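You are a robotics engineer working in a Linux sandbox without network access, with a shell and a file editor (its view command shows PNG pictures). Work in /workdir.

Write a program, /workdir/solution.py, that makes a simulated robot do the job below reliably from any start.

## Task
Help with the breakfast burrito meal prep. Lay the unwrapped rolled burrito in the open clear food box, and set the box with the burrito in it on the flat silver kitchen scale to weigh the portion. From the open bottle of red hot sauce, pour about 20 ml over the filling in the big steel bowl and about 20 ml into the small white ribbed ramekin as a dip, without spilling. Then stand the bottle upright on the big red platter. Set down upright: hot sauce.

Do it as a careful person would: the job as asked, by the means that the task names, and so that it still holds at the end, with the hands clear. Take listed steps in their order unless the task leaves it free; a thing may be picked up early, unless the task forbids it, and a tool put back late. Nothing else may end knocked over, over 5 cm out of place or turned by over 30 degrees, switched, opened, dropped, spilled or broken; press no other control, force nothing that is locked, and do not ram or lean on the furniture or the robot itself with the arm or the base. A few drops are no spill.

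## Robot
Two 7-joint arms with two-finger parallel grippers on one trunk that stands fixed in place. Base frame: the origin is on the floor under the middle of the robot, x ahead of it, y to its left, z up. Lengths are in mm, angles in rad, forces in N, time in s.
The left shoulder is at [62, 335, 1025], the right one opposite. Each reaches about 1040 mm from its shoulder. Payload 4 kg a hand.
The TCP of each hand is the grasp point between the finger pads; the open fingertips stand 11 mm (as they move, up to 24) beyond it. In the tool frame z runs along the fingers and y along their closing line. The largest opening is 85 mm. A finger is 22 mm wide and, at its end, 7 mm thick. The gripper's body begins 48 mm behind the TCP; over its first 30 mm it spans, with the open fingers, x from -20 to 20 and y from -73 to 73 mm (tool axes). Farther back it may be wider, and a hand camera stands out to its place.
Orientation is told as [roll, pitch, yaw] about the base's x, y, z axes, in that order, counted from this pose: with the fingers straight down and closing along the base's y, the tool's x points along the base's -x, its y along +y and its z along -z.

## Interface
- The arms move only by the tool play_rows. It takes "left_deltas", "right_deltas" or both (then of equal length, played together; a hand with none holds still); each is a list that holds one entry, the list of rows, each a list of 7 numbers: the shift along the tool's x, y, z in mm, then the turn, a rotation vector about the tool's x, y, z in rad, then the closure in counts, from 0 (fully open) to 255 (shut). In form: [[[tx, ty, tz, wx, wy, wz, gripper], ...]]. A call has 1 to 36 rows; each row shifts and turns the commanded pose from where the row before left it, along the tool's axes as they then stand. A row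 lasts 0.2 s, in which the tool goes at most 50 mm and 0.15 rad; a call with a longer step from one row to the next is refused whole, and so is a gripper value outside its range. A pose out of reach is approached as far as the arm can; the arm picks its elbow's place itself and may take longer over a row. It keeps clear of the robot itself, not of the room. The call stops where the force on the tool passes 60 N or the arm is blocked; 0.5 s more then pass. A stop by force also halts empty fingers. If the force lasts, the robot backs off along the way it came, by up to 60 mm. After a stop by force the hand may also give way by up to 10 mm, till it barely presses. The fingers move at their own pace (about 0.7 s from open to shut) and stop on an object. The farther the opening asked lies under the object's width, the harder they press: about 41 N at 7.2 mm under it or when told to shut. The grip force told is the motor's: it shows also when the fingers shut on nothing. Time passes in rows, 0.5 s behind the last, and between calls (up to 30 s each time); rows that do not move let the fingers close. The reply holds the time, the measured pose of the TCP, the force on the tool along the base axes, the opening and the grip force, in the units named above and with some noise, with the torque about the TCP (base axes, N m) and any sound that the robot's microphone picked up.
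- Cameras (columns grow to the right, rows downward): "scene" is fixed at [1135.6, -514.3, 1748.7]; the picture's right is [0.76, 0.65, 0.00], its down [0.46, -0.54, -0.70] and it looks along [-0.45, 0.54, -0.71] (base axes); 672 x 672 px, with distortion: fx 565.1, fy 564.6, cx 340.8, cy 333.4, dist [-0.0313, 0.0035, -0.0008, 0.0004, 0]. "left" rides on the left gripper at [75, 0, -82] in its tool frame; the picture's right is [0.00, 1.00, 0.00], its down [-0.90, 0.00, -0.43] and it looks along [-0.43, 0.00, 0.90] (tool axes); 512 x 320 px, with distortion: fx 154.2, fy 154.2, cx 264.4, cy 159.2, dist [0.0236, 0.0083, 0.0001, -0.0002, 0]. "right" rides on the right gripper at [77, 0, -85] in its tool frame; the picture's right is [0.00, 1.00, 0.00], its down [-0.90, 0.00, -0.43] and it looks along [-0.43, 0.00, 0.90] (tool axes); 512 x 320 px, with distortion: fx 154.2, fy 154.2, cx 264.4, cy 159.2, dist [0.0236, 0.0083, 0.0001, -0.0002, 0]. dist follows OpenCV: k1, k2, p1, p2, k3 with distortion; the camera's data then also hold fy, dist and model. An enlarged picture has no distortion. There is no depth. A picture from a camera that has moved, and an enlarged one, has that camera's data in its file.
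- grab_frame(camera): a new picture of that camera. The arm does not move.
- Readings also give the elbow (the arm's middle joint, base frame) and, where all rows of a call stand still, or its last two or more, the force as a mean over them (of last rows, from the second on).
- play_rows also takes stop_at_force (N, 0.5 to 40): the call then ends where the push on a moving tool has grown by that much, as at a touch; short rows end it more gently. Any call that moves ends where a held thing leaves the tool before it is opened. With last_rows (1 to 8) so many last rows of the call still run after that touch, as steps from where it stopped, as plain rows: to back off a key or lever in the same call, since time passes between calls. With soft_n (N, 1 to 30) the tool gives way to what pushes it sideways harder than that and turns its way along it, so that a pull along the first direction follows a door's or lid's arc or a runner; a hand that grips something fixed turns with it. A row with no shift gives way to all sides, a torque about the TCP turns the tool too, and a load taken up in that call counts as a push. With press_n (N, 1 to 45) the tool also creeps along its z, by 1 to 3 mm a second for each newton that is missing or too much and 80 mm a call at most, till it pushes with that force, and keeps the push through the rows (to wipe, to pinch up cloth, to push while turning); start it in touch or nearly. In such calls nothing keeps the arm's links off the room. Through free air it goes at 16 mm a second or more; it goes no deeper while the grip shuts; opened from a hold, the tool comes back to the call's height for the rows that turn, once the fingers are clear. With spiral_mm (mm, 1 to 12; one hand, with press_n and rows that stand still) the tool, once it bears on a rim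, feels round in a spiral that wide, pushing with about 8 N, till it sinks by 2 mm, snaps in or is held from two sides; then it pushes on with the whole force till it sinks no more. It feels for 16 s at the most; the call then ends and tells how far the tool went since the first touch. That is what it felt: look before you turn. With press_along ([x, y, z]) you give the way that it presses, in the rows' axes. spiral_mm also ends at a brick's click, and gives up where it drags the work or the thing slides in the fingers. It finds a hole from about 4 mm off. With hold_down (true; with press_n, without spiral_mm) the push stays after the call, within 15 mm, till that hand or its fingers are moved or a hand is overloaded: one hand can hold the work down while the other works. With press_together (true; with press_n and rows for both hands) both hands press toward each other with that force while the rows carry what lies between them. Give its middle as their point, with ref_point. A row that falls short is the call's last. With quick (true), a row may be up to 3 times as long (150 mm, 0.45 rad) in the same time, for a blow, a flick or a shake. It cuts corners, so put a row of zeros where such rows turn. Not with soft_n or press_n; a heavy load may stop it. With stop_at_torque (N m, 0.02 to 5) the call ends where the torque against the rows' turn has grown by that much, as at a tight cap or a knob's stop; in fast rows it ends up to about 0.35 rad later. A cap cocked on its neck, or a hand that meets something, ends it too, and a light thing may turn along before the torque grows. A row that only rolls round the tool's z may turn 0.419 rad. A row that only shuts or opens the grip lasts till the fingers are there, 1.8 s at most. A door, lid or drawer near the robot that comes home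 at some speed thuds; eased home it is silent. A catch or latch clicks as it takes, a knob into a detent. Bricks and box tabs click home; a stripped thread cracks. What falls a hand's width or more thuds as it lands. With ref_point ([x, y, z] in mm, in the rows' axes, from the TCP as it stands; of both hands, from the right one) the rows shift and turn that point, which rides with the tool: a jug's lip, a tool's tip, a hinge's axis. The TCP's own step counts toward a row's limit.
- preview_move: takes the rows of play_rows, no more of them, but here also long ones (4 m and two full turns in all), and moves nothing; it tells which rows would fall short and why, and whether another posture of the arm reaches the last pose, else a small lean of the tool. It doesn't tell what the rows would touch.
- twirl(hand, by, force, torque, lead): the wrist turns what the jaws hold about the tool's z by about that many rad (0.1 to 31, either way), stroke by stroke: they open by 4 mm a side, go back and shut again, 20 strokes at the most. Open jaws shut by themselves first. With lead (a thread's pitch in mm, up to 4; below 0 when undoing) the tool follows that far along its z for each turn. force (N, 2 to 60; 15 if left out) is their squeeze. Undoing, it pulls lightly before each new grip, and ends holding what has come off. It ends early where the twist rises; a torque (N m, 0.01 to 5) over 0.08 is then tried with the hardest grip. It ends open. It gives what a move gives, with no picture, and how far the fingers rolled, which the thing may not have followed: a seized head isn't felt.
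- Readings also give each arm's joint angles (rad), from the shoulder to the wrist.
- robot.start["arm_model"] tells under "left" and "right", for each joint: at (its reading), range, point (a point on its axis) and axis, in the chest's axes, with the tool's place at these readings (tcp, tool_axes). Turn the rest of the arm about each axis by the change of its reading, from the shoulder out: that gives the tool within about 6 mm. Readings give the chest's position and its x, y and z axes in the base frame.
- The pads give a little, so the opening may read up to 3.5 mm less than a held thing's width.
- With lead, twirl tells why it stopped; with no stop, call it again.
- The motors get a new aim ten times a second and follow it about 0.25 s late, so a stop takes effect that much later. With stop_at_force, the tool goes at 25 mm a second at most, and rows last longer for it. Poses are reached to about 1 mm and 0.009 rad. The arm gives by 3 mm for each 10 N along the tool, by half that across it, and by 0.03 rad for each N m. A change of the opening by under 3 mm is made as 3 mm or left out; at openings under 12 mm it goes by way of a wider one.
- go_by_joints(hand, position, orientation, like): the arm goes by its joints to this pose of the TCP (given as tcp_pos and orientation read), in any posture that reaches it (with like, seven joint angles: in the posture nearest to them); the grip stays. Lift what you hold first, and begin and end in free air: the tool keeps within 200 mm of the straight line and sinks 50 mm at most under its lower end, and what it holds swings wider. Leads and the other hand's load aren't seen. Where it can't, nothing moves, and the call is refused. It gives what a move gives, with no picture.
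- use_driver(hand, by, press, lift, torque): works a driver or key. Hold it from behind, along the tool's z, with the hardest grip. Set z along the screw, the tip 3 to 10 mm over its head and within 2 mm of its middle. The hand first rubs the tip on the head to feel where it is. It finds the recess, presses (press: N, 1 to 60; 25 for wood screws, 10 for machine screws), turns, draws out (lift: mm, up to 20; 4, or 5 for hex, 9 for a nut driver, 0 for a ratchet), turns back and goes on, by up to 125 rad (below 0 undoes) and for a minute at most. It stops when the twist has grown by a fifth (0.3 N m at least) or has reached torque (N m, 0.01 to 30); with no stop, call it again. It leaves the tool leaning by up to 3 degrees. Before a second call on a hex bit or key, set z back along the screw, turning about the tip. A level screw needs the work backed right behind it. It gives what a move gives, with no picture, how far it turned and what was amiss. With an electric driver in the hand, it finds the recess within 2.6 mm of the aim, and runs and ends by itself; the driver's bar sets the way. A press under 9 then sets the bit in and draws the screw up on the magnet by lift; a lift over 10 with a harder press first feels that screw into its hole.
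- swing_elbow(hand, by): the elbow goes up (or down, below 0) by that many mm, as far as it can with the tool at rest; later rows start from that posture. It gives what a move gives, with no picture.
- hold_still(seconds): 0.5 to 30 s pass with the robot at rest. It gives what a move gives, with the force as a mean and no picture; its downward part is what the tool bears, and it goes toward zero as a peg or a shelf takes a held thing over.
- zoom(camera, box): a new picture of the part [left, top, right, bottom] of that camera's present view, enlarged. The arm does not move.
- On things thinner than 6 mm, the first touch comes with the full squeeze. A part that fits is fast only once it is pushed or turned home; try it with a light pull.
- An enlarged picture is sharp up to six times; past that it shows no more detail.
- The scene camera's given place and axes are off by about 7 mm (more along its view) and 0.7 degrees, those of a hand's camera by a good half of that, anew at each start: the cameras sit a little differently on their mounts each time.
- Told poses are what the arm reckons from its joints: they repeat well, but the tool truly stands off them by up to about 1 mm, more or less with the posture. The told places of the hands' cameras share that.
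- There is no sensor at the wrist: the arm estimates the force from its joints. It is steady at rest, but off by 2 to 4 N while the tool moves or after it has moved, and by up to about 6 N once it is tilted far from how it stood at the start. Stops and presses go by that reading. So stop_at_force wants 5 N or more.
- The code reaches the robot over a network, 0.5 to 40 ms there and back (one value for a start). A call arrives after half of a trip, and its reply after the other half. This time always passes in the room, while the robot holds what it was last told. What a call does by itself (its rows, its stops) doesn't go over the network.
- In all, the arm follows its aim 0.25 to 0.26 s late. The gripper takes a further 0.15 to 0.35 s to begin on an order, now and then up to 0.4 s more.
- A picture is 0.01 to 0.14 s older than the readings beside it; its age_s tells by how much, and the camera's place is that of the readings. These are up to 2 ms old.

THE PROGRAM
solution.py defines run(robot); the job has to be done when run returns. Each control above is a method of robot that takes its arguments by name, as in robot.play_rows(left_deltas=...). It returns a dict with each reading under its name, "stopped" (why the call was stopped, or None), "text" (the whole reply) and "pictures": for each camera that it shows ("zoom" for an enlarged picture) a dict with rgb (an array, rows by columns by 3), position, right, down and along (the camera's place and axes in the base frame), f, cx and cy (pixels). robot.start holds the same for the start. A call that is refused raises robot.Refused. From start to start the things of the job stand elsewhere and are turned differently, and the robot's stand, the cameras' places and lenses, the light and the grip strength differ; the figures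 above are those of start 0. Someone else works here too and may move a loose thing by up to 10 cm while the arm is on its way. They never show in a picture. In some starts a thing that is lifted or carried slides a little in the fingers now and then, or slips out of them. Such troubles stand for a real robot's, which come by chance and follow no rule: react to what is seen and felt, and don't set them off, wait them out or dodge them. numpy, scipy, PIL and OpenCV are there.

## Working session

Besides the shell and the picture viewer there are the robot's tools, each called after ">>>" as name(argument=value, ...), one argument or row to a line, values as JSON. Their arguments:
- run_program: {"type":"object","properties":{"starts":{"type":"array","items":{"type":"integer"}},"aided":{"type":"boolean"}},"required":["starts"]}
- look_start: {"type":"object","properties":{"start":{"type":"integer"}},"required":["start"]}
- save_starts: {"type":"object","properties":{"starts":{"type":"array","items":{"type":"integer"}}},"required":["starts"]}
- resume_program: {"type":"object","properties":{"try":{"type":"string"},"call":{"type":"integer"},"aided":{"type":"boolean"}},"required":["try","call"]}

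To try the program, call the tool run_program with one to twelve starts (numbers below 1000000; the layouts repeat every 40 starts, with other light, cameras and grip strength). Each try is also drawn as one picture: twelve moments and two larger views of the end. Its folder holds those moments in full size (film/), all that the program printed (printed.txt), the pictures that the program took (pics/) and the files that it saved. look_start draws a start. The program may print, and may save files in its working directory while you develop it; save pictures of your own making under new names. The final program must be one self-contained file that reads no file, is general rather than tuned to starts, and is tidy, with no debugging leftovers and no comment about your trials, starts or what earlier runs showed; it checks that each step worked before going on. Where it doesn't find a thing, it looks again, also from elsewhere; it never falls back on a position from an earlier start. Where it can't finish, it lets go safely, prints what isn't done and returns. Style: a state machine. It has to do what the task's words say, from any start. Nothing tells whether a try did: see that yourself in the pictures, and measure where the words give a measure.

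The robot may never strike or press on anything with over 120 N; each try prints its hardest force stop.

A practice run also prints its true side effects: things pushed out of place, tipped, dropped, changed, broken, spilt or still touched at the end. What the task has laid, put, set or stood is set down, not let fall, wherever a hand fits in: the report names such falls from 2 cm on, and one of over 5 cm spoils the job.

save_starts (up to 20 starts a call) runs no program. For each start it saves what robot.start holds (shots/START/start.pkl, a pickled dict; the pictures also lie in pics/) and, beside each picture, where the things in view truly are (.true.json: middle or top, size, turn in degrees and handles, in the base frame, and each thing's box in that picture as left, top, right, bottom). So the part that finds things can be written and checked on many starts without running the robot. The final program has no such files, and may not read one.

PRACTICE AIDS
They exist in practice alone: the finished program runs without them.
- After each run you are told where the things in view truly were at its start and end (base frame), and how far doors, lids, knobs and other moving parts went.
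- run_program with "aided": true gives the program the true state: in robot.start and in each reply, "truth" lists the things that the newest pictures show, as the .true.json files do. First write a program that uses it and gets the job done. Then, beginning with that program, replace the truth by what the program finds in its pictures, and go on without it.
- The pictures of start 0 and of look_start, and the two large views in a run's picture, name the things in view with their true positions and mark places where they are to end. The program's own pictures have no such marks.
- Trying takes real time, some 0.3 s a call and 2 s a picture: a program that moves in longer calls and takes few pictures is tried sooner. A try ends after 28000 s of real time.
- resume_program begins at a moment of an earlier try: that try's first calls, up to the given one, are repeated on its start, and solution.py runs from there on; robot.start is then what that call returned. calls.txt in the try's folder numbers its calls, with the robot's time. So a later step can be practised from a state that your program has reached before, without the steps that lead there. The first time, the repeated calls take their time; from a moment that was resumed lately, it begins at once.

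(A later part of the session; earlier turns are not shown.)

```bash
cd /workdir; cat src/c_plan.py; cat dev/aid.py; cat build.sh
```

```text
# -------------------------------------------------------------------- planning

BOX_OPENING, LOADED_OPENING, BURRITO_OPENING = 40.0, 28.0, 72.0
BOTTLE_PITCH, BOTTLE_GRIP = rad(15), 80.0
SAG = 0.11      # how far a held thing may hang down, for each mm from the grip
FOOTPRINTS = {  # upright posts that cover a thing: along its length, radius, height
    "platter": [(0, 205, PLATTER_RIM - COUNTER)],
    "bowl": [(0, BOWL_RADIUS + 3, BOWL_RIM - COUNTER)]
    + [(r, 18, spoon_height(r) - COUNTER) for r in np.linspace(120, SPOON_REACH - 15, 5)],
    "scale": [(x, 102, PAN - COUNTER + 3) for x in (-35, 35)],
    "ramekin": [(0, RAMEKIN_RADIUS, RAMEKIN_HEIGHT)],
    "burrito": [(x, 26, BURRITO_HEIGHT + 2) for x in (-28, 0, 28)],
    "bottle": [(0, BOTTLE_RADIUS, BOTTLE_HEIGHT)],
    "box": [(x, 49, BOX_HEIGHT) for x in (-38, 0, 38)],
}


def hand_balls(opening):
    fingers = [[0, side * (opening / 2 + y), z, radius]
               for side in (1, -1) for y, z, radius in ((4, 10, 11), (10, -20, 15))]
    return np.vstack([HAND_BALLS, fingers])


class Load(NamedTuple):
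    """A thing in the hand: the grasp, and the place from which it was taken."""
    name: str
    grasp: Pose
    source: Place

    def pose_for(self, place):
        return self.grasp.carrying(self.source, place)

    def point(self, height):
        """A point over the thing's foot, in tool axes."""
        return self.grasp.local(self.source.p + UP * height)

    def balls(self, opening):
        """Balls in tool axes that stand for the hand and the thing."""
        if self.name == "bottle":
            centres = np.outer((20, 50, 80, 110, 145, 170), UP)
            radii = np.where(centres[:, 2] < 115, BOTTLE_RADIUS, COLLAR_RADIUS + 2)
        else:
            centres = oblong(BOX_RIM if self.name == "box" else BURRITO_SIZE, 15, 30)[0]
            centres[:, 2] -= SAG * flat_distance(self.source.at(centres).T, self.grasp.p)
            radii = np.zeros(len(centres))
        return np.vstack([hand_balls(opening), np.c_[self.grasp.local(self.source.at(centres)), radii]])

    def slid(self, rise):
        """The load once it has slid up between the pads by that much."""
        return self._replace(grasp=self.grasp.moved(-rise * UP))


UPRIGHT_BOTTLE = Load("bottle", Pose(UP * BOTTLE_GRIP, tool_axes(0, BOTTLE_PITCH)), Place(np.zeros(3)))


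class Layout(dict):
    """The last seen place of each thing that stands somewhere."""

    def settled(self, name, place):
        """The place, at the height of what the thing would stand on there."""
        z = COUNTER
        if name in ("box", "burrito", "bottle"):
            for base, radius, top in (("platter", 180, PLATTER_FLOOR), ("scale", 90, PAN)):
                if base in self and flat_distance(place.p, self[base].p) < radius:
                    z = top
        return Place(at_height(place.p, z), place.yaw)

    def is_free(self, name, points):
        """Whether a thing that has not been handled yet could be at each of the points."""
        earlier = () if name == "burrito" else NAMES[:NAMES.index(name)]
        others = Layout({other: self[other] for other in earlier if other in self})
        free = np.ones(points.shape[:-1], bool)
        for x, y, radius, _ in others.posts()[1:]:
            free &= np.hypot(points[..., 0] - x, points[..., 1] - y) > radius + (20 if radius > 50 else 0)
        return free

    def boxed(self):
        """Whether the burrito lies in the box."""
        box = self["box"]
        along, across, _ = np.abs((self["burrito"].p - box.p) @ about(UP, box.yaw))
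        return along < 35 and across < 22 and abs(wrap(self["burrito"].yaw - box.yaw, np.pi)) < rad(30)

    def pan(self):
        return at_height(self["scale"].at([PAN_OFFSET, 0, 0]), PAN)

    def posts(self, without=(), floor=COUNTER):
        """What is in the way, as rows of x, y, radius and top."""
        posts = [[0, 0, 1e5, floor]]
        for name, place in self.items():
            if name not in without:
                posts += [[*place.at([x, 0, 0])[:2], radius, place.p[2] + height]
                          for x, radius, height in FOOTPRINTS[name]]
        return np.array(posts)

    def with_(self, **places):
        return Layout({**self, **places})


def clearance(pose, balls, posts):
    centres = pose.at(balls[:, :3])[:, None]
    beside = np.maximum(0, np.linalg.norm(centres[..., :2] - posts[:, :2], axis=-1) - posts[:, 2])
    return (np.hypot(beside, np.maximum(0, centres[..., 2] - posts[:, 3])) - balls[:, 3:]).min()


def hardship(arm, poses, balls, posts):
    """The cost of poses by how near they come to the arm's limits and to other things."""
    total = 0.0
    for pose in poses:
        total += arm.strain(pose)
        gap = clearance(pose, balls, posts) if total < np.inf else 0
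        if gap <= 0:
            return np.inf
        total += 3 * max(0, 1 - gap / 22) ** 2
    return total


def cheapest(options, what):
    """Of (cost, option) pairs, the option of least cost."""
    cost, option = min(options, key=itemgetter(0), default=(np.inf, None))
    if cost == np.inf:
        raise Trouble(f"found no way to {what}")
    return option


def route(arm, goal, balls, posts, margin):
    """The lowest way up, across and down to the goal that stays clear by the margin."""
    start = arm.aim
    for z in np.arange(max(start.p[2], goal.p[2]), 1400, 8):
        a, b = (arm.within_reach(Pose(at_height(pose.p, z), pose.R)) for pose in (start, goal))
        if all(clearance(a.toward(b, part), balls, posts) >= margin for part in np.linspace(0, 1, 25)):
            return [a, b, goal]
    raise Trouble("found no free way")


def look_pose(arm, point, swerve=0.0):
    """A pose whose camera looks steeply down on the point, past the fingers."""
    azimuth = arm.azimuth_of(point) + swerve
    axes = tool_axes(azimuth, rad(48))
    camera = at_height(point, max(point[2] + 270, 1250)) - 130 * heading(azimuth)
    return arm.within_reach(Pose(camera - axes @ CAMERA_MOUNT, axes))


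def overview_pose(arm, point):
    """A pose whose camera looks straight down from high over the point."""
    axes = tool_axes(arm.azimuth_of(point), rad(60))
    return arm.within_reach(Pose(at_height(point, COUNTER + 490) - axes @ CAMERA_MOUNT, axes))


def rest_pose(arm):
    azimuth = arm.sign * rad(55)
    return Pose(at_height(arm.shoulder + 400 * heading(azimuth), 1230), tool_axes(azimuth, rad(65)))


def box_pinches(box, walls, pitches):
    """Poses that pinch the middle of a wall at the rim, leaning with the wall."""
    for wall, way, pitch in product(walls, (1, -1), pitches):
        outward = box.yaw + wall * np.pi / 2
        axes = about(heading(outward + np.pi / 2), BOX_DRAFT) @ tool_axes(outward + way * np.pi / 2, rad(pitch))
        height = BOX_HEIGHT + np.interp(pitch, (50, 65), (-4, 2))
        yield pitch, Pose(box.p + heading(outward) * (BOX_RIM[wall % 2] / 2 - 4) + UP * height, axes)


def burrito_grasps(burrito):
    for way, pitch in product((0, np.pi), (72, 65, 58)):
        yield pitch, Pose(burrito.p + UP * 33, tool_axes(burrito.yaw + way, rad(pitch)))


def laying_poses(grasp, box):
    """The poses that hold the burrito as deep in the box as leaves the fingers room to open."""
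    depth = np.interp(np.degrees(np.arcsin(-grasp.R[2, 2])), (58, 72), (9, 11.5))
    for way in (0, np.pi):
        turn = about(UP, box.yaw + way - bearing(grasp.R[:, 2]))
        yield Pose(box.p + UP * (BOX_HEIGHT - depth), turn @ grasp.R)


def plan_box_pinch(arm, layout, loaded):
    posts = layout.posts(without=("box", "burrito") if loaded else ("box",))
    walls, pitches = ((1, 3), (78, 70, 62, 54)) if loaded else (range(4), (70, 60, 50, 42, 35))
    for pitch, pinch in box_pinches(layout["box"], walls, pitches):
        cost = hardship(arm, [pinch, pinch.moved(UP * 30)], hand_balls(BOX_OPENING), posts)
        yield cost + ((pitches[0] - pitch) / 25) ** 2, pinch


def plan_burrito_grasp(arm, layout):
    posts = layout.posts(without=("burrito", "platter"))
    for pitch, grasp in burrito_grasps(layout["burrito"]):
        cost = hardship(arm, [grasp], hand_balls(BURRITO_OPENING), posts) + ((72 - pitch) / 12) ** 2
        yield cost + min(arm.strain(pose) for pose in laying_poses(grasp, layout["box"])), grasp


def plan_stage(arm, layout, load):
    """Places for the box on the platter, from which the burrito is best laid into it."""
    middle, burrito = at_height(layout["platter"].p, PLATTER_FLOOR), layout["burrito"]
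    floor = oblong(BOX_FLOOR, 14, 20)[0]
    posts = layout.posts(without=("platter",))
    balls = load.balls(BOX_OPENING)
    away = bearing(middle - burrito.p)
    for distance, aside, yaw in product((20, 45, 70), (-0.7, 0, 0.7), rad(np.arange(0, 360, 15))):
        place = Place(middle + distance * heading(away + aside), yaw)
        overhang = np.linalg.norm(place.at(floor) - middle, axis=1).max() - PLATTER_FLAT
        pose = load.pose_for(place)
        cost = hardship(arm, [pose.moved(UP * 36)], balls, posts) if overhang < 0 else np.inf
        if cost < np.inf:
            cost += min(option[0] for option in plan_burrito_grasp(arm, layout.with_(box=place)))
            cost += 0.5 * wrap(bearing(pose.R[:, 2]) - arm.azimuth_of(middle)) ** 2
            yield cost + max(0, 1 + overhang / 30) ** 2, place


def plan_weighing(arm, layout, load):
    posts = layout.posts(without=("scale",))
    for quarter in range(4):
        place = Place(layout.pan(), layout["scale"].yaw + quarter * np.pi / 2)
        pose = load.pose_for(place)
        cost = hardship(arm, [pose], hand_balls(LOADED_OPENING), posts)
        yield cost + 0.5 * wrap(bearing(pose.R[:, 2]) - arm.azimuth_of(place.p)) ** 2, place


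def plan_bottle_grasp(arm, layout, foot):
    """Level grasps of the bottle at that place, with room to come in and to lift."""
    posts = layout.posts(without=("bottle",))
    for swerve in rad(np.arange(-90, 91, 10)):
        grasp = Pose(foot + UP * BOTTLE_GRIP, tool_axes(arm.azimuth_of(foot) + swerve, BOTTLE_PITCH))
        cost = hardship(arm, [grasp, grasp.back(40), grasp.back(75)], hand_balls(FULL_OPENING), posts)
        cost += hardship(arm, [grasp.moved(UP * rise) for rise in (30, 60)], hand_balls(2 * BOTTLE_RADIUS), posts)
        yield cost + 2 * swerve ** 2, grasp


class Pour(NamedTuple):
    """A way to tip the bottle so that its mouth comes down over a spot."""
    spot: np.ndarray
    azimuth: float      # of the fingers while the bottle is upright
    aside: float        # from that azimuth to the direction in which the bottle tips

    def pose(self, tilt, load):
        tilt, ahead = rad(tilt), self.azimuth + self.aside
        axes = about(heading(ahead + np.pi / 2), tilt) @ tool_axes(self.azimuth, BOTTLE_PITCH)
        short = 8 + (BOTTLE_HEIGHT - BOTTLE_GRIP) * (1 - np.sin(min(tilt, np.pi / 2)))
        rise = (BOTTLE_HEIGHT - 25) * max(0, np.cos(tilt))
        return Pose(self.spot - short * heading(ahead) + rise * UP - axes @ load.point(BOTTLE_HEIGHT), axes)

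    def way(self, arm, load, tilts):
        return [arm.within_reach(self.pose(tilt, load)) if tilt < 60 else self.pose(tilt, load) for tilt in tilts]


def pour_spots(layout, vessel):
    """Points over the vessel for the bottle's mouth, as (cost, point)."""
    place = layout[vessel]
    if vessel == "ramekin":
        return [(rise / 40, place.p + UP * (100 + rise)) for rise in (0, 20, 40, 70)]
    spots = [(radius, place.yaw + off) for radius in (50, 75) for off in rad(np.arange(45, 316, 22.5))]
    return [(rise / 40 + radius / 100, at_height(place.p + radius * heading(angle), BOWL_RIM + 65 + rise))
            for radius, angle in spots for rise in (0, 15, 35) if radius * abs(wrap(angle - place.yaw)) > 55]


def plan_pour(arm, layout, vessel, load=UPRIGHT_BOTTLE):
    balls = load.balls(2 * BOTTLE_RADIUS)
    posts = layout.posts(without=("bottle",), floor=COUNTER + 25)
    for (cost, spot), swerve, aside in product(pour_spots(layout, vessel), (-25, -10, 5, 20), (-75, -62, 62, 75)):
        pour = Pour(spot, arm.azimuth_of(spot) + rad(swerve) * np.sign(aside), rad(aside))
        cost += hardship(arm, pour.way(arm, load, (97, 85)), balls, posts)
        if cost < np.inf:
            cost += hardship(arm, pour.way(arm, load, (65, 35, 0)), balls, posts) / 4
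            yield cost + (swerve / 40) ** 2 + (75 - abs(aside)) / 30, pour


# ===== development harness: truth beside vision, logging =====
import pickle, time, builtins
LOGF=open('log.txt','w')
def print(*a):
    builtins.print(*a,file=LOGF,flush=True); t=str(a[0])
    if not t.startswith('   ') and ' real ' not in t : builtins.print(*[str(x)[:150] for x in a])
MOST_TROUBLES=3
np.set_printoptions(precision=1,suppress=True,linewidth=170)
TN={'platter':'red platter','bowl':'steel mixing bowl','scale':'kitchen scale','ramekin':'ramekin','box':'food box','burrito':'rolled burrito','bottle':'hot sauce bottle'}
LOG=[]; TRUTH={}; JOB=[None]
def absorb(r):
    for t in r.get('truth') or []:
        TRUTH[t['name']+('_top' if 'top' in t else '')]=t
def true_place(n):
    k=TN[n]; a=rad(TRUTH['steel mixing bowl']['yaw']-180)
    if n=='platter':
        t=TRUTH['red platter_top']; return Place(at_height(np.array(t['top'])+20*heading(rad(t['yaw']-90)),910.))
    if n=='scale':
        t=TRUTH['kitchen scale pan_top']; y=rad(t['yaw']+90); return Place(at_height(np.array(t['top'])-18*heading(y),910.),y)
    t=TRUTH[k]
    if n=='burrito':
        c=np.array(t['corners']); e=[c[1]-c[0]+c[2]-c[3],c[2]-c[1]+c[3]-c[0]]; e=max(e,key=np.linalg.norm)
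        return Place(at_height(t['centre'],t['centre'][2]-18),bearing(e))
    return Place(at_height(t['centre'],t['foot_top_z'][0]),{'bowl':a+rad(-158),'box':rad(t['yaw'])}.get(n,0.))
def keep(pic,tag,**k):
    j=JOB[0]; d=dict(pic)
    if tag!='survey': d['position']=np.array(d['position'])+j.arm.pose.R@j.mount_errors[j.arm]
    d['corr']=1; d.update(tag=tag,truth=dict(TRUTH),read={a:b for a,b in j.link.readings.items() if a not in('pictures','text','arm_model','truth')},side=j.arm.side,load=j.load and j.load.name,**k); LOG.append(d)
_act=Link.act
def act(self,control,**a):
    s=_act(self,control,**a); absorb(self.readings); r=self.readings
    if s or 'sound' in r['text'] or 'heard' in r['text']:
        h=JOB[0].arm; print('   stop t%.1f'%r['time'],(s or '')[:400],[l for l in r['text'].split('\n') if 'sound' in l or 'heard' in l],'off aim',h.pose.p-h.aim.p,'F',h.reading('contact_force'),'w',h.reading('width'))
    if control=='go_by_joints': print('   joints t%.1f'%r['time'],a['hand'],np.array(a['position']))
    return s
Link.act=act
LAST=[None]
def picture(self,camera,box=None):
    r=self.robot.grab_frame(camera=camera) if box is None else self.robot.zoom(camera=camera,box=[int(e) for e in box])
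    absorb(r); LAST[0]=r['pictures'][camera if box is None else 'zoom']; return LAST[0]
Link.picture=picture
def err(n,pl):
    t=true_place(n); per=MODELS[n].period or (2*np.pi if n=='bowl' else 0)
    return pl.p-t.p,(np.degrees(wrap(pl.yaw-t.yaw,per)) if per else 0)
USE_TRUTH=False
_fit=fit; FIT=[None]
def fit(*a):
    FIT[0]=_fit(*a); return FIT[0]
_sight=Job.sight
def sight(self,name,guess=None,radius=120):
    g=guess or self.layout[name]; ok=_sight(self,name,guess,radius); keep(LAST[0],'sight',name=name,guess=(g.p,g.yaw))
    sc,pl=FIT[0]
    if not TRUTH: print('   sight t%.1f %s %s score %.2f'%(self.link.readings['time'],name,ok,sc),pl.p,'%.1f'%np.degrees(pl.yaw)); return ok
    if ok: pl=self.layout[name]
    e,y=err(name,pl); print('   sight t%.1f %s %s score %.2f err'%(self.link.readings['time'],name,ok,sc),e,'%.1f'%y)
    if USE_TRUTH:
        t=self.layout.settled(name,true_place(name)); per=MODELS[name].period
        self.layout[name]=Place(t.p,g.yaw+wrap(t.yaw-g.yaw,np.pi) if per else t.yaw); return True
    return ok
Job.sight=sight
_nl=Job.note_leads
def note_leads(self,name,views):
    if name=='bowl':
        for v in views: keep({**v.lens,'position':v.position,'seen':v.seen.astype(np.uint8)},'survey')
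    if USE_TRUTH: self.leads[name]=[self.layout.settled(name,true_place(name))]; return
    _nl(self,name,views)
    if TRUTH: print('   lead',name,*err(name,self.leads[name][0]))
Job.note_leads=note_leads
_Neck=Neck
def Neck(view,collar,axis):
    n=_Neck(view,collar,axis); j=JOB[0]; keep(LAST[0],'neck',guess=collar,axis=axis); p=j.arm.pose; t=TRUTH.get('hot sauce bottle')
    print('   neck t%.1f tilt %.2f'%(j.link.readings['time'],j.tilt()),n.found,'slide %.1f gap %.1f'%(n.slide,n.sauce_gap()),'w',j.arm.reading('width'),('true %s tilt %s'%(p.local(np.array(t['centre'])+axis*74.5),t['tilt']) if t else ''))
    return n
def wrap_state(nm):
    f=getattr(Job,nm)
    def g(self):
        print('%s t%.1f real %.0f'%(nm.upper(),self.link.readings['time'],time.time()-T0),self.arm.side,np.round(self.arm.reading('joint angles'),2).tolist()); return f(self)
    setattr(Job,nm,g)
for s_ in State:
    if s_ is not State.CHOOSE: wrap_state(s_.name.lower())
T0=time.time()
def run(robot):
    absorb(robot.start); JOB[0]=j=Job(robot)
    try: j.run()
    finally: pickle.dump(LOG,open('log.pkl','wb'))


_gauge=Job.gauge
def gauge(self,pour,asked):
    g=_gauge(self,pour,asked); print('GAUGE',self.vessels()[0],g and round(g,1),'aside %.0f'%np.degrees(pour.aside),self.arm.side); return g
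Job.gauge=gauge
_ht=Job.hold_tilt
def hold_tilt(self,pour,tilt):
    _ht(self,pour,tilt); print('   held %.2f for %.2f keep %.1f'%(self.tilt(),tilt,min(self.to_keep.values())),pour.spot-self.layout[self.vessels()[0]].p); keep(self.link.picture(self.arm.side),'held')
Job.hold_tilt=hold_tilt
_sr=Job.sauce_in_ramekin
def sauce_in_ramekin(self):
    r=_sr(self); keep(LAST[0],'puddle',place=self.layout['ramekin'].p); print('   puddle',r); return r
Job.sauce_in_ramekin=sauce_in_ramekin
#!/bin/sh
cd /workdir; cat src/a_base.py src/b_vision.py src/c_plan.py src/d_job.py "$@" > solution.py; python -c "exec(open('solution.py').read())" && wc -l solution.py
```

```bash
cd /workdir; cat src/b_vision.py
```

```text
# ---------------------------------------------------------------------- vision

NECK_GRAIN = 0.25       # mm per sample on the bottle's neck
LEAST_SEEN = 0.6        # a trait of which less is in sight counts for less


def redness(rgb):
    """About 0.7 on sauce and red plastic, near 0 on everything pale."""
    red, green, blue = np.moveaxis(rgb, -1, 0)
    return (red - green - np.abs(green - blue) / 2) / (red + 10)


def ramp(values, low, high):
    return np.clip((values - low) / (high - low), 0, 1)


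def edge_map(rgb, grain, faint=0.004):
    """Edges as complex numbers: twice their direction, and a strength up to 1."""
    level = cv2.GaussianBlur(np.log(rgb + 20), (0, 0), 0.9 / grain)
    dx, dy = (cv2.Sobel(level, -1, *order) / (8 * grain) for order in ((1, 0), (0, 1)))
    xx, xy, yy = (cv2.GaussianBlur(part.mean(axis=2), (0, 0), 1.1) for part in (dx * dx, dx * dy, dy * dy))
    return (xx - yy + 2j * xy) / (xx + yy + faint ** 2)


def bold_edge_map(rgb, grain):
    return edge_map(rgb, grain, faint=0.035)


def glint_map(rgb, grain):
    """Strong edges of any direction, as on the thread of a glass neck."""
    return ramp(np.abs(bold_edge_map(rgb, grain)), 0.1, 0.6)


def busy_map(rgb, grain):
    level = np.log(rgb.mean(axis=2) + 20)
    detail = np.abs(cv2.GaussianBlur(level, (0, 0), 1.5 / grain) - cv2.GaussianBlur(level, (0, 0), 6 / grain))
    return ramp(cv2.GaussianBlur(detail, (0, 0), 3 / grain), 0.015, 0.06)


def red_map(rgb, grain):
    return ramp(redness(rgb), 0.2, 0.4)


def warm_map(rgb, grain):
    red, green, blue = np.moveaxis(rgb, -1, 0)
    return ramp((green - blue) / (green + 10), 0.15, 0.35) * (red > green)


def pale_map(rgb, grain):
    colourless = ramp(rgb.min(axis=2) / (rgb.max(axis=2) + 5), 0.45, 0.65)
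    return colourless * ramp(rgb.max(axis=2), 40, 70)


def tortilla_map(rgb, grain):
    """Pale, and yellower than what is round it."""
    yellowness = np.clip((rgb[..., 1] - rgb[..., 2]) / (rgb[..., 1] + 10), -0.1, 0.2)
    return pale_map(rgb, grain) * ramp(yellowness - cv2.blur(yellowness, (int(120 / grain),) * 2), 0.005, 0.03)


class Camera:
    """A camera's place and lens."""

    def __init__(self, picture, shift=None):
        self.lens = picture
        self.size = np.array(np.shape(picture["rgb"])[1::-1])
        self.position = np.array(picture["position"], float)
        self.axes = np.array([picture[key] for key in ("right", "down", "along")], float)
        if shift:
            before, after = shift
            self.position = after.at(before.local(self.position))
            self.axes = self.axes @ before.R @ after.R.T

    def project(self, points):
        """The pixels of the points; those out of view come to lie outside the picture."""
        x, y, depth = np.moveaxis((points - self.position) @ self.axes.T, -1, 0)
        x, y = (np.clip(value / np.maximum(depth, 1e-3), -8, 8) for value in (x, y))
        if self.lens.get("dist") is not None:
            k1, k2, p1, p2, k3 = self.lens["dist"]
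            r2 = np.minimum(x * x + y * y, 4)
            gain = 1 + k1 * r2 + k2 * r2 ** 2 + k3 * r2 ** 3
            x, y = (x * gain + 2 * p1 * x * y + p2 * (r2 + 2 * x * x),
                    y * gain + 2 * p2 * x * y + p1 * (r2 + 2 * y * y))
        f = self.lens["f"]
        return np.stack([self.lens["cx"] + f * x, self.lens["cy"] + self.lens.get("fy", f) * y], -1)

    def box_round(self, points):
        """The part of the picture that holds the points: left, top, right, bottom."""
        pixels = self.project(points)
        low = np.clip(pixels.min(axis=0), 0, self.size - 60)
        return [*low, *np.clip(pixels.max(axis=0), low + 60, self.size)]


class View(Camera):
    """A picture with its camera."""

    def __init__(self, picture):
        super().__init__(picture)
        self.rgb = np.asarray(picture["rgb"], np.float32)
        self.seen = np.ones(self.rgb.shape[:2], np.float32)

    def hide(self, points):
        """Mark what lies behind the hull of the points as out of sight."""
        cv2.fillConvexPoly(self.seen, cv2.convexHull(self.project(points).astype(np.int32)), 0)

    def hide_gripper(self, pose, opening):
        inner = opening / 2 - 2
        parts = [[(13, inner, 25), (13, inner + 13, 25), (17, inner, -22), (17, inner + 24, -18)],
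                 [(21, inner, -20), (21, inner + 26, -18), (21, 76, -48), (21, 76, -85), (21, 8, -75)],
                 [(22, 0, -50), (22, 45, -50), (40, 0, -85), (40, 45, -85)]]
        for part, side in product(parts, (1, -1)):
            self.hide(pose.at(np.vstack([np.array(part) * (face, side, 1) for face in (1, -1)])))

    def sample(self, points):
        """The colours at a grid of points, and whether each of them is in sight."""
        pixels = self.project(points).astype(np.float32)
        return (cv2.remap(self.rgb, pixels, None, cv2.INTER_LINEAR, borderMode=cv2.BORDER_REPLICATE),
                cv2.remap(self.seen, pixels, None, cv2.INTER_NEAREST))


class Grid(NamedTuple):
    """A level square of points, with x along the columns and y along the rows."""
    centre: np.ndarray
    cells: int          # from the centre to the edge
    grain: float

    def points(self):
        x, y = np.meshgrid(*[np.arange(-self.cells, self.cells + 1) * self.grain] * 2)
        return self.centre + np.stack([x, y, 0 * x], -1)


class Flat(NamedTuple):
    """A cue at points on one level of a thing. At weight 1 it must be there, at -1 it must not."""
    cue: object
    weight: float
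    height: float
    points: np.ndarray
    normals: np.ndarray = None

    def moved(self, x, y):
        return self._replace(points=self.points + (x, y, 0))

    def reach(self, grain):
        return int(np.linalg.norm(self.points, axis=1).max() / grain) + 2

    def stamps(self, yaw, grain):
        """Correlation kernels: one for the points, two more for an outline's direction."""
        cells, reach = (self.points @ about(UP, yaw).T)[:, :2] / grain, self.reach(grain)
        values = [np.ones(len(cells))]
        if self.normals is not None:
            doubled = 2 * (bearing(self.normals.T) + yaw)
            values += [np.cos(doubled), np.sin(doubled)]
        kernels = np.zeros((len(values), 2 * reach + 1, 2 * reach + 1), np.float32)
        corner = np.floor(cells).astype(int)
        for offset, (kernel, value) in product(product((0, 1), repeat=2), zip(kernels, values)):
            column, row = (corner + offset + reach).T
            np.add.at(kernel, (row, column), value * np.prod(1 - np.abs(cells - corner - offset), axis=1))
        return kernels / len(cells)

    def shares(self, view, grid, yaws):
        """How much of the cue shows, for the thing at each yaw and each cell of the grid."""
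        border, split = self.reach(grid.grain), 3 if grid.grain > 2 else 1
        size = 2 * (grid.cells + border) + 1
        plane = Grid(grid.centre + UP * self.height, size * split // 2, grid.grain / split)
        rgb, seen = view.sample(plane.points())
        cue = self.cue(rgb, plane.grain) * seen
        seen, *maps = (cv2.resize(part.astype(np.float32), (size, size), interpolation=cv2.INTER_AREA)
                       for part in ([seen, cue] if self.normals is None else [seen, cue.real, cue.imag]))
        for yaw in yaws:
            kernels = self.stamps(yaw, grid.grain)
            share = sum(cv2.filter2D(part, -1, kernel) for part, kernel in zip(maps, kernels[-len(maps):]))
            share /= np.maximum(LEAST_SEEN, cv2.filter2D(seen, -1, kernels[0]))
            yield share[border:-border, border:-border]


class Facing(NamedTuple):
    """A cue along a curve on a round thing, told as: toward the camera, to the side, up."""
    cue: object
    weight: float
    curve: np.ndarray

    def shares(self, view, grid, yaws):
        feet = grid.points()
        toward = (view.position - feet) * (1, 1, 0)
        toward /= np.linalg.norm(toward, axis=-1, keepdims=True) + 1e-9
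        axes = np.stack([toward, np.cross(UP, toward), 0 * toward + UP], -2)
        pixels = view.project(feet[:, :, None] + self.curve @ axes)
        column, row = np.moveaxis(np.clip(pixels + 1.5, 0, view.size + 1).astype(int), -1, 0)
        seen, values = (np.pad(part, 1)[row, column] for part in (view.seen, self.cue(view.rgb, 1.0)))
        if np.iscomplexobj(values):
            values = -(values * np.exp(-2j * bearing(np.gradient(pixels, axis=2).T).T)).real
        yield (values * seen).mean(axis=2) / np.maximum(LEAST_SEEN, seen.mean(axis=2))


def outline(weight, height, size, corner):
    return Flat(edge_map, weight, height, *oblong(size, corner, 1.0))


def circle(weight, height, radius):
    return outline(weight, height, (2 * radius, 2 * radius), radius)


def patch(cue, weight, height, size, corner, depth=np.inf):
    """An oblong, or the band of that depth inside its edge."""
    insets = np.arange(0, min(depth, min(size) / 2 - 1), 1.5)
    rings = [oblong(np.array(size) - 2 * inset, max(corner - inset, 0.1), 1.5)[0] for inset in insets]
    return Flat(cue, weight, height, np.vstack(rings))


def disc(cue, weight, height, outer, inner=0):
    return patch(cue, weight, height, (2 * outer, 2 * outer), outer, outer - inner)


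def arcs(cue, weight, heights, radius, span):
    """The near part of rings round an upright thing, to span degrees on either side."""
    angles = rad(np.linspace(-span, span, 9 if len(heights) == 1 else 5))
    return Facing(cue, weight, np.array([radius * heading(a) + UP * z for z in heights for a in angles]))


def flank(weight, low, high, aside):
    return Facing(bold_edge_map, weight, np.array([[0, aside, z] for z in np.linspace(low, high, 7)]))


class Model(NamedTuple):
    shape: list         # traits that fix where the thing is
    marks: list         # further traits that tell it from other things
    period: float       # the turn after which it looks the same; 0 if it is round
    enough: float       # the least score that counts as a find


MODELS = {
    "platter": Model([disc(red_map, 1.0, 20, 190), disc(red_map, -0.8, 24, 225, 200)], [], 0, 0.5),
    "bowl": Model([disc(warm_map, 1.0, FILLING - COUNTER, 100), circle(0.7, BOWL_RIM - COUNTER, BOWL_RADIUS - 3)],
                  [disc(busy_map, 1.0, FILLING - COUNTER, 100)], 0, 0.45),
    "scale": Model([outline(1.0, 17, SCALE_SIZE, 18), patch(pale_map, 0.7, 18, (200, 150), 10)],
                   [patch(busy_map, 0.9, 18, (20, 110), 5).moved(-86, -15),
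                    patch(busy_map, -0.9, 18, (110, 130), 10)], 2 * np.pi, 0.5),
    "ramekin": Model([circle(1.0, RAMEKIN_HEIGHT - 2, RAMEKIN_RADIUS), circle(0.9, RAMEKIN_HEIGHT - 2, 38),
                      disc(pale_map, 1.0, RAMEKIN_HEIGHT, 44, 38)], [], 0, 0.5),
    "box": Model([outline(1.0, BOX_HEIGHT - 2, (159, 87), 22), outline(0.6, 2, BOX_FLOOR, 14)],
                 [patch(pale_map, 1.0, 30, (140, 70), 14), patch(busy_map, -0.9, 30, (140, 70), 14)], np.pi, 0.4),
    "burrito": Model([patch(tortilla_map, 1.0, 24, (96, 40), 14), patch(tortilla_map, -0.8, 20, (135, 80), 30, 10),
                      outline(0.7, 22, BURRITO_SIZE, 16)], [patch(red_map, 0.6, 20, (140, 85), 30, 12)], np.pi, 0.4),
    "bottle": Model([arcs(red_map, 0.9, (12, 28, 44), BOTTLE_RADIUS, 55),
                     arcs(bold_edge_map, 0.4, (2,), BOTTLE_RADIUS - 1, 60),
                     flank(0.6, 10, 85, BOTTLE_RADIUS), flank(0.6, 10, 85, -BOTTLE_RADIUS),
                     arcs(red_map, 0.6, (COLLAR_HEIGHT,), COLLAR_RADIUS, 75),
                     arcs(bold_edge_map, 0.5, (COLLAR_HEIGHT - 3,), COLLAR_RADIUS, 75),
                     arcs(glint_map, 0.9, (173, 177, 181), 11, 60),
                     arcs(bold_edge_map, 0.5, (BOTTLE_HEIGHT - 1,), 10, 160)], [], 0, 0.05),
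}


def scores(view, traits, grid, yaws):
    """How well the traits fit at each yaw and each cell of the grid."""
    total = np.ones((len(yaws), 2 * grid.cells + 1, 2 * grid.cells + 1), np.float32)
    for trait in traits:
        for layer, share in zip(total, trait.shares(view, grid, yaws)):
            layer *= 1 - max(trait.weight, 0) + trait.weight * np.clip(share, 0, 1)
    return total


def peak(total, grid, yaws):
    layer, row, column = np.unravel_index(total.argmax(), total.shape)
    return float(total.max()), Place(grid.points()[row, column], yaws[layer])


def candidates(view, name, grid, allowed, count=3):
    """The places on the grid that look most like the thing, as (score, place)."""
    model, points = MODELS[name], grid.points()
    yaws = np.arange(0, model.period, rad(6)) if model.period else [0.0]
    total = scores(view, model.shape + model.marks, grid, yaws) * allowed(points)
    found = []
    for _ in range(count):
        found.append(peak(total, grid, yaws))
        total *= np.linalg.norm(points - found[-1][1].p, axis=-1) > 90
    return found


def fit(view, name, guess, radius):
    """The best fit of the thing's shape near a guess, as (score, place); in doubt, the nearer one."""
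    model, score, place = MODELS[name], 0.0, guess
    for reach, grain, turns in ((radius, 3.0, range(-90, 90, 5)), (6, 1.0, range(-4, 5))):
        grid, turns = Grid(place.p, int(reach / grain), grain), np.array(turns if model.period else [0])
        far = ramp(np.linalg.norm(grid.points() - place.p, axis=-1), 9, 24) + ramp(np.abs(turns), 8, 20)[:, None, None]
        yaws = place.yaw + rad(turns)
        score, place = peak(scores(view, model.shape, grid, yaws) * (1 - far / 7), grid, yaws)
    return score, place


def mount_error(view, pose):
    """How far a hand camera sits off its told place, in tool axes, by the pale sides of the open finger pads."""
    top, inner, outer, root = 11.0, 43.6, 49.6, -26.0
    run = np.arange(root + 2, 0, 2)
    edges = ([(inner, z, 1, 0) for z in run] + [(outer, z, -1, 0) for z in run]
             + [(y, root, 0, 1) for y in np.linspace(inner + 1, outer - 1, 8)])
    pairs = [[pose.at((top, side * (y + step * dy), z + step * dz)) for y, z, dy, dz in edges for side in (1, -1)]
             for step in (0.7, -0.7)]
    best = np.zeros(3)
    for step, count in ((1.2, 14), (0.3, 4)):
        errors = best + step * np.array(list(product(range(-count, count + 1), repeat=3)))
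        pale, dark = (view.sample(points - errors[:, None] @ pose.R.T)[0].sum(axis=2) + 10 for points in pairs)
        contrast = np.tanh(2 * np.log(pale / dark)).mean(axis=1)
        best = errors[contrast.argmax()]
    return best if contrast.max() > 0.5 else np.zeros(3)


def spoon_bearing(view, bowl):
    """The direction in which the dark handle of the spoon crosses the bowl's rim."""
    angles, radii = np.meshgrid(rad(np.arange(0, 360, 2)), np.arange(125, 185, 5), indexing="ij")
    grid = np.stack([radii * np.cos(angles), radii * np.sin(angles), spoon_height(radii) - 12 - bowl.p[2]], -1)
    rgb, seen = view.sample(bowl.p + grid)
    darkness = ((1 - ramp(rgb.max(axis=2) / np.median(rgb.max(axis=2)), 0.4, 0.9)) * seen).mean(axis=1)
    return angles[np.argmax(sum(np.roll(darkness, k) for k in range(-2, 3))), 0]


def spoon_height(radius):
    return BOWL_RIM + (SPOON_TOP - BOWL_RIM) * (radius - 110) / (SPOON_REACH - 110)


class Neck:
    """The neck of the bottle in the hand, seen from the side."""

    def __init__(self, view, collar, axis):
        self.view, self.axis = view, axis
        self.across = np.cross(collar - view.position, axis)
        self.across /= -np.copysign(np.linalg.norm(self.across), self.across[2])     # downward
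        facing = np.cross(self.across, axis)
        facing *= np.sign(facing @ (view.position - collar))
        angles, heights = rad(np.arange(-50, 51, 4))[:, None], np.arange(-45, 24, NECK_GRAIN)
        arc = COLLAR_RADIUS * (np.sin(angles) * self.across + np.cos(angles) * facing)
        profile = self.red(collar + heights[:, None, None] * axis + arc).mean(axis=1)
        lags = np.abs(np.arange(-9, 9.1, NECK_GRAIN))
        inside, outside = lags < 2.4, lags > 5
        band = np.convolve(profile, inside / inside.sum() - outside / outside.sum(), "same")
        best = np.argmax(band - np.abs(heights) / 150)
        self.found, self.slide = band[best] > 0.3, heights[best]
        self.collar = collar + self.slide * axis

    def red(self, points):
        rgb, seen = self.view.sample(points)
        return ((redness(cv2.GaussianBlur(rgb, (0, 0), 1)) > 0.33) * seen).astype(np.uint8)

    def sauce_gap(self):
        """How far short of the collar the sauce along the lower side of the tipped bottle ends."""
        depths, offsets = np.arange(10, 60, NECK_GRAIN), np.arange(0, 25, NECK_GRAIN)
        glass = offsets < np.interp(depths, (30, 64), (11, BOTTLE_RADIUS))[:, None]
        red = self.red(self.collar - depths[:, None, None] * self.axis + offsets[:, None] * self.across) * glass
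        _, labels = cv2.connectedComponents(red)
        sauce = np.isin(labels, np.setdiff1d(labels[depths > 52], 0))
        return depths[sauce.sum(axis=1) * NECK_GRAIN > 0.7].min(initial=depths[-1])
```

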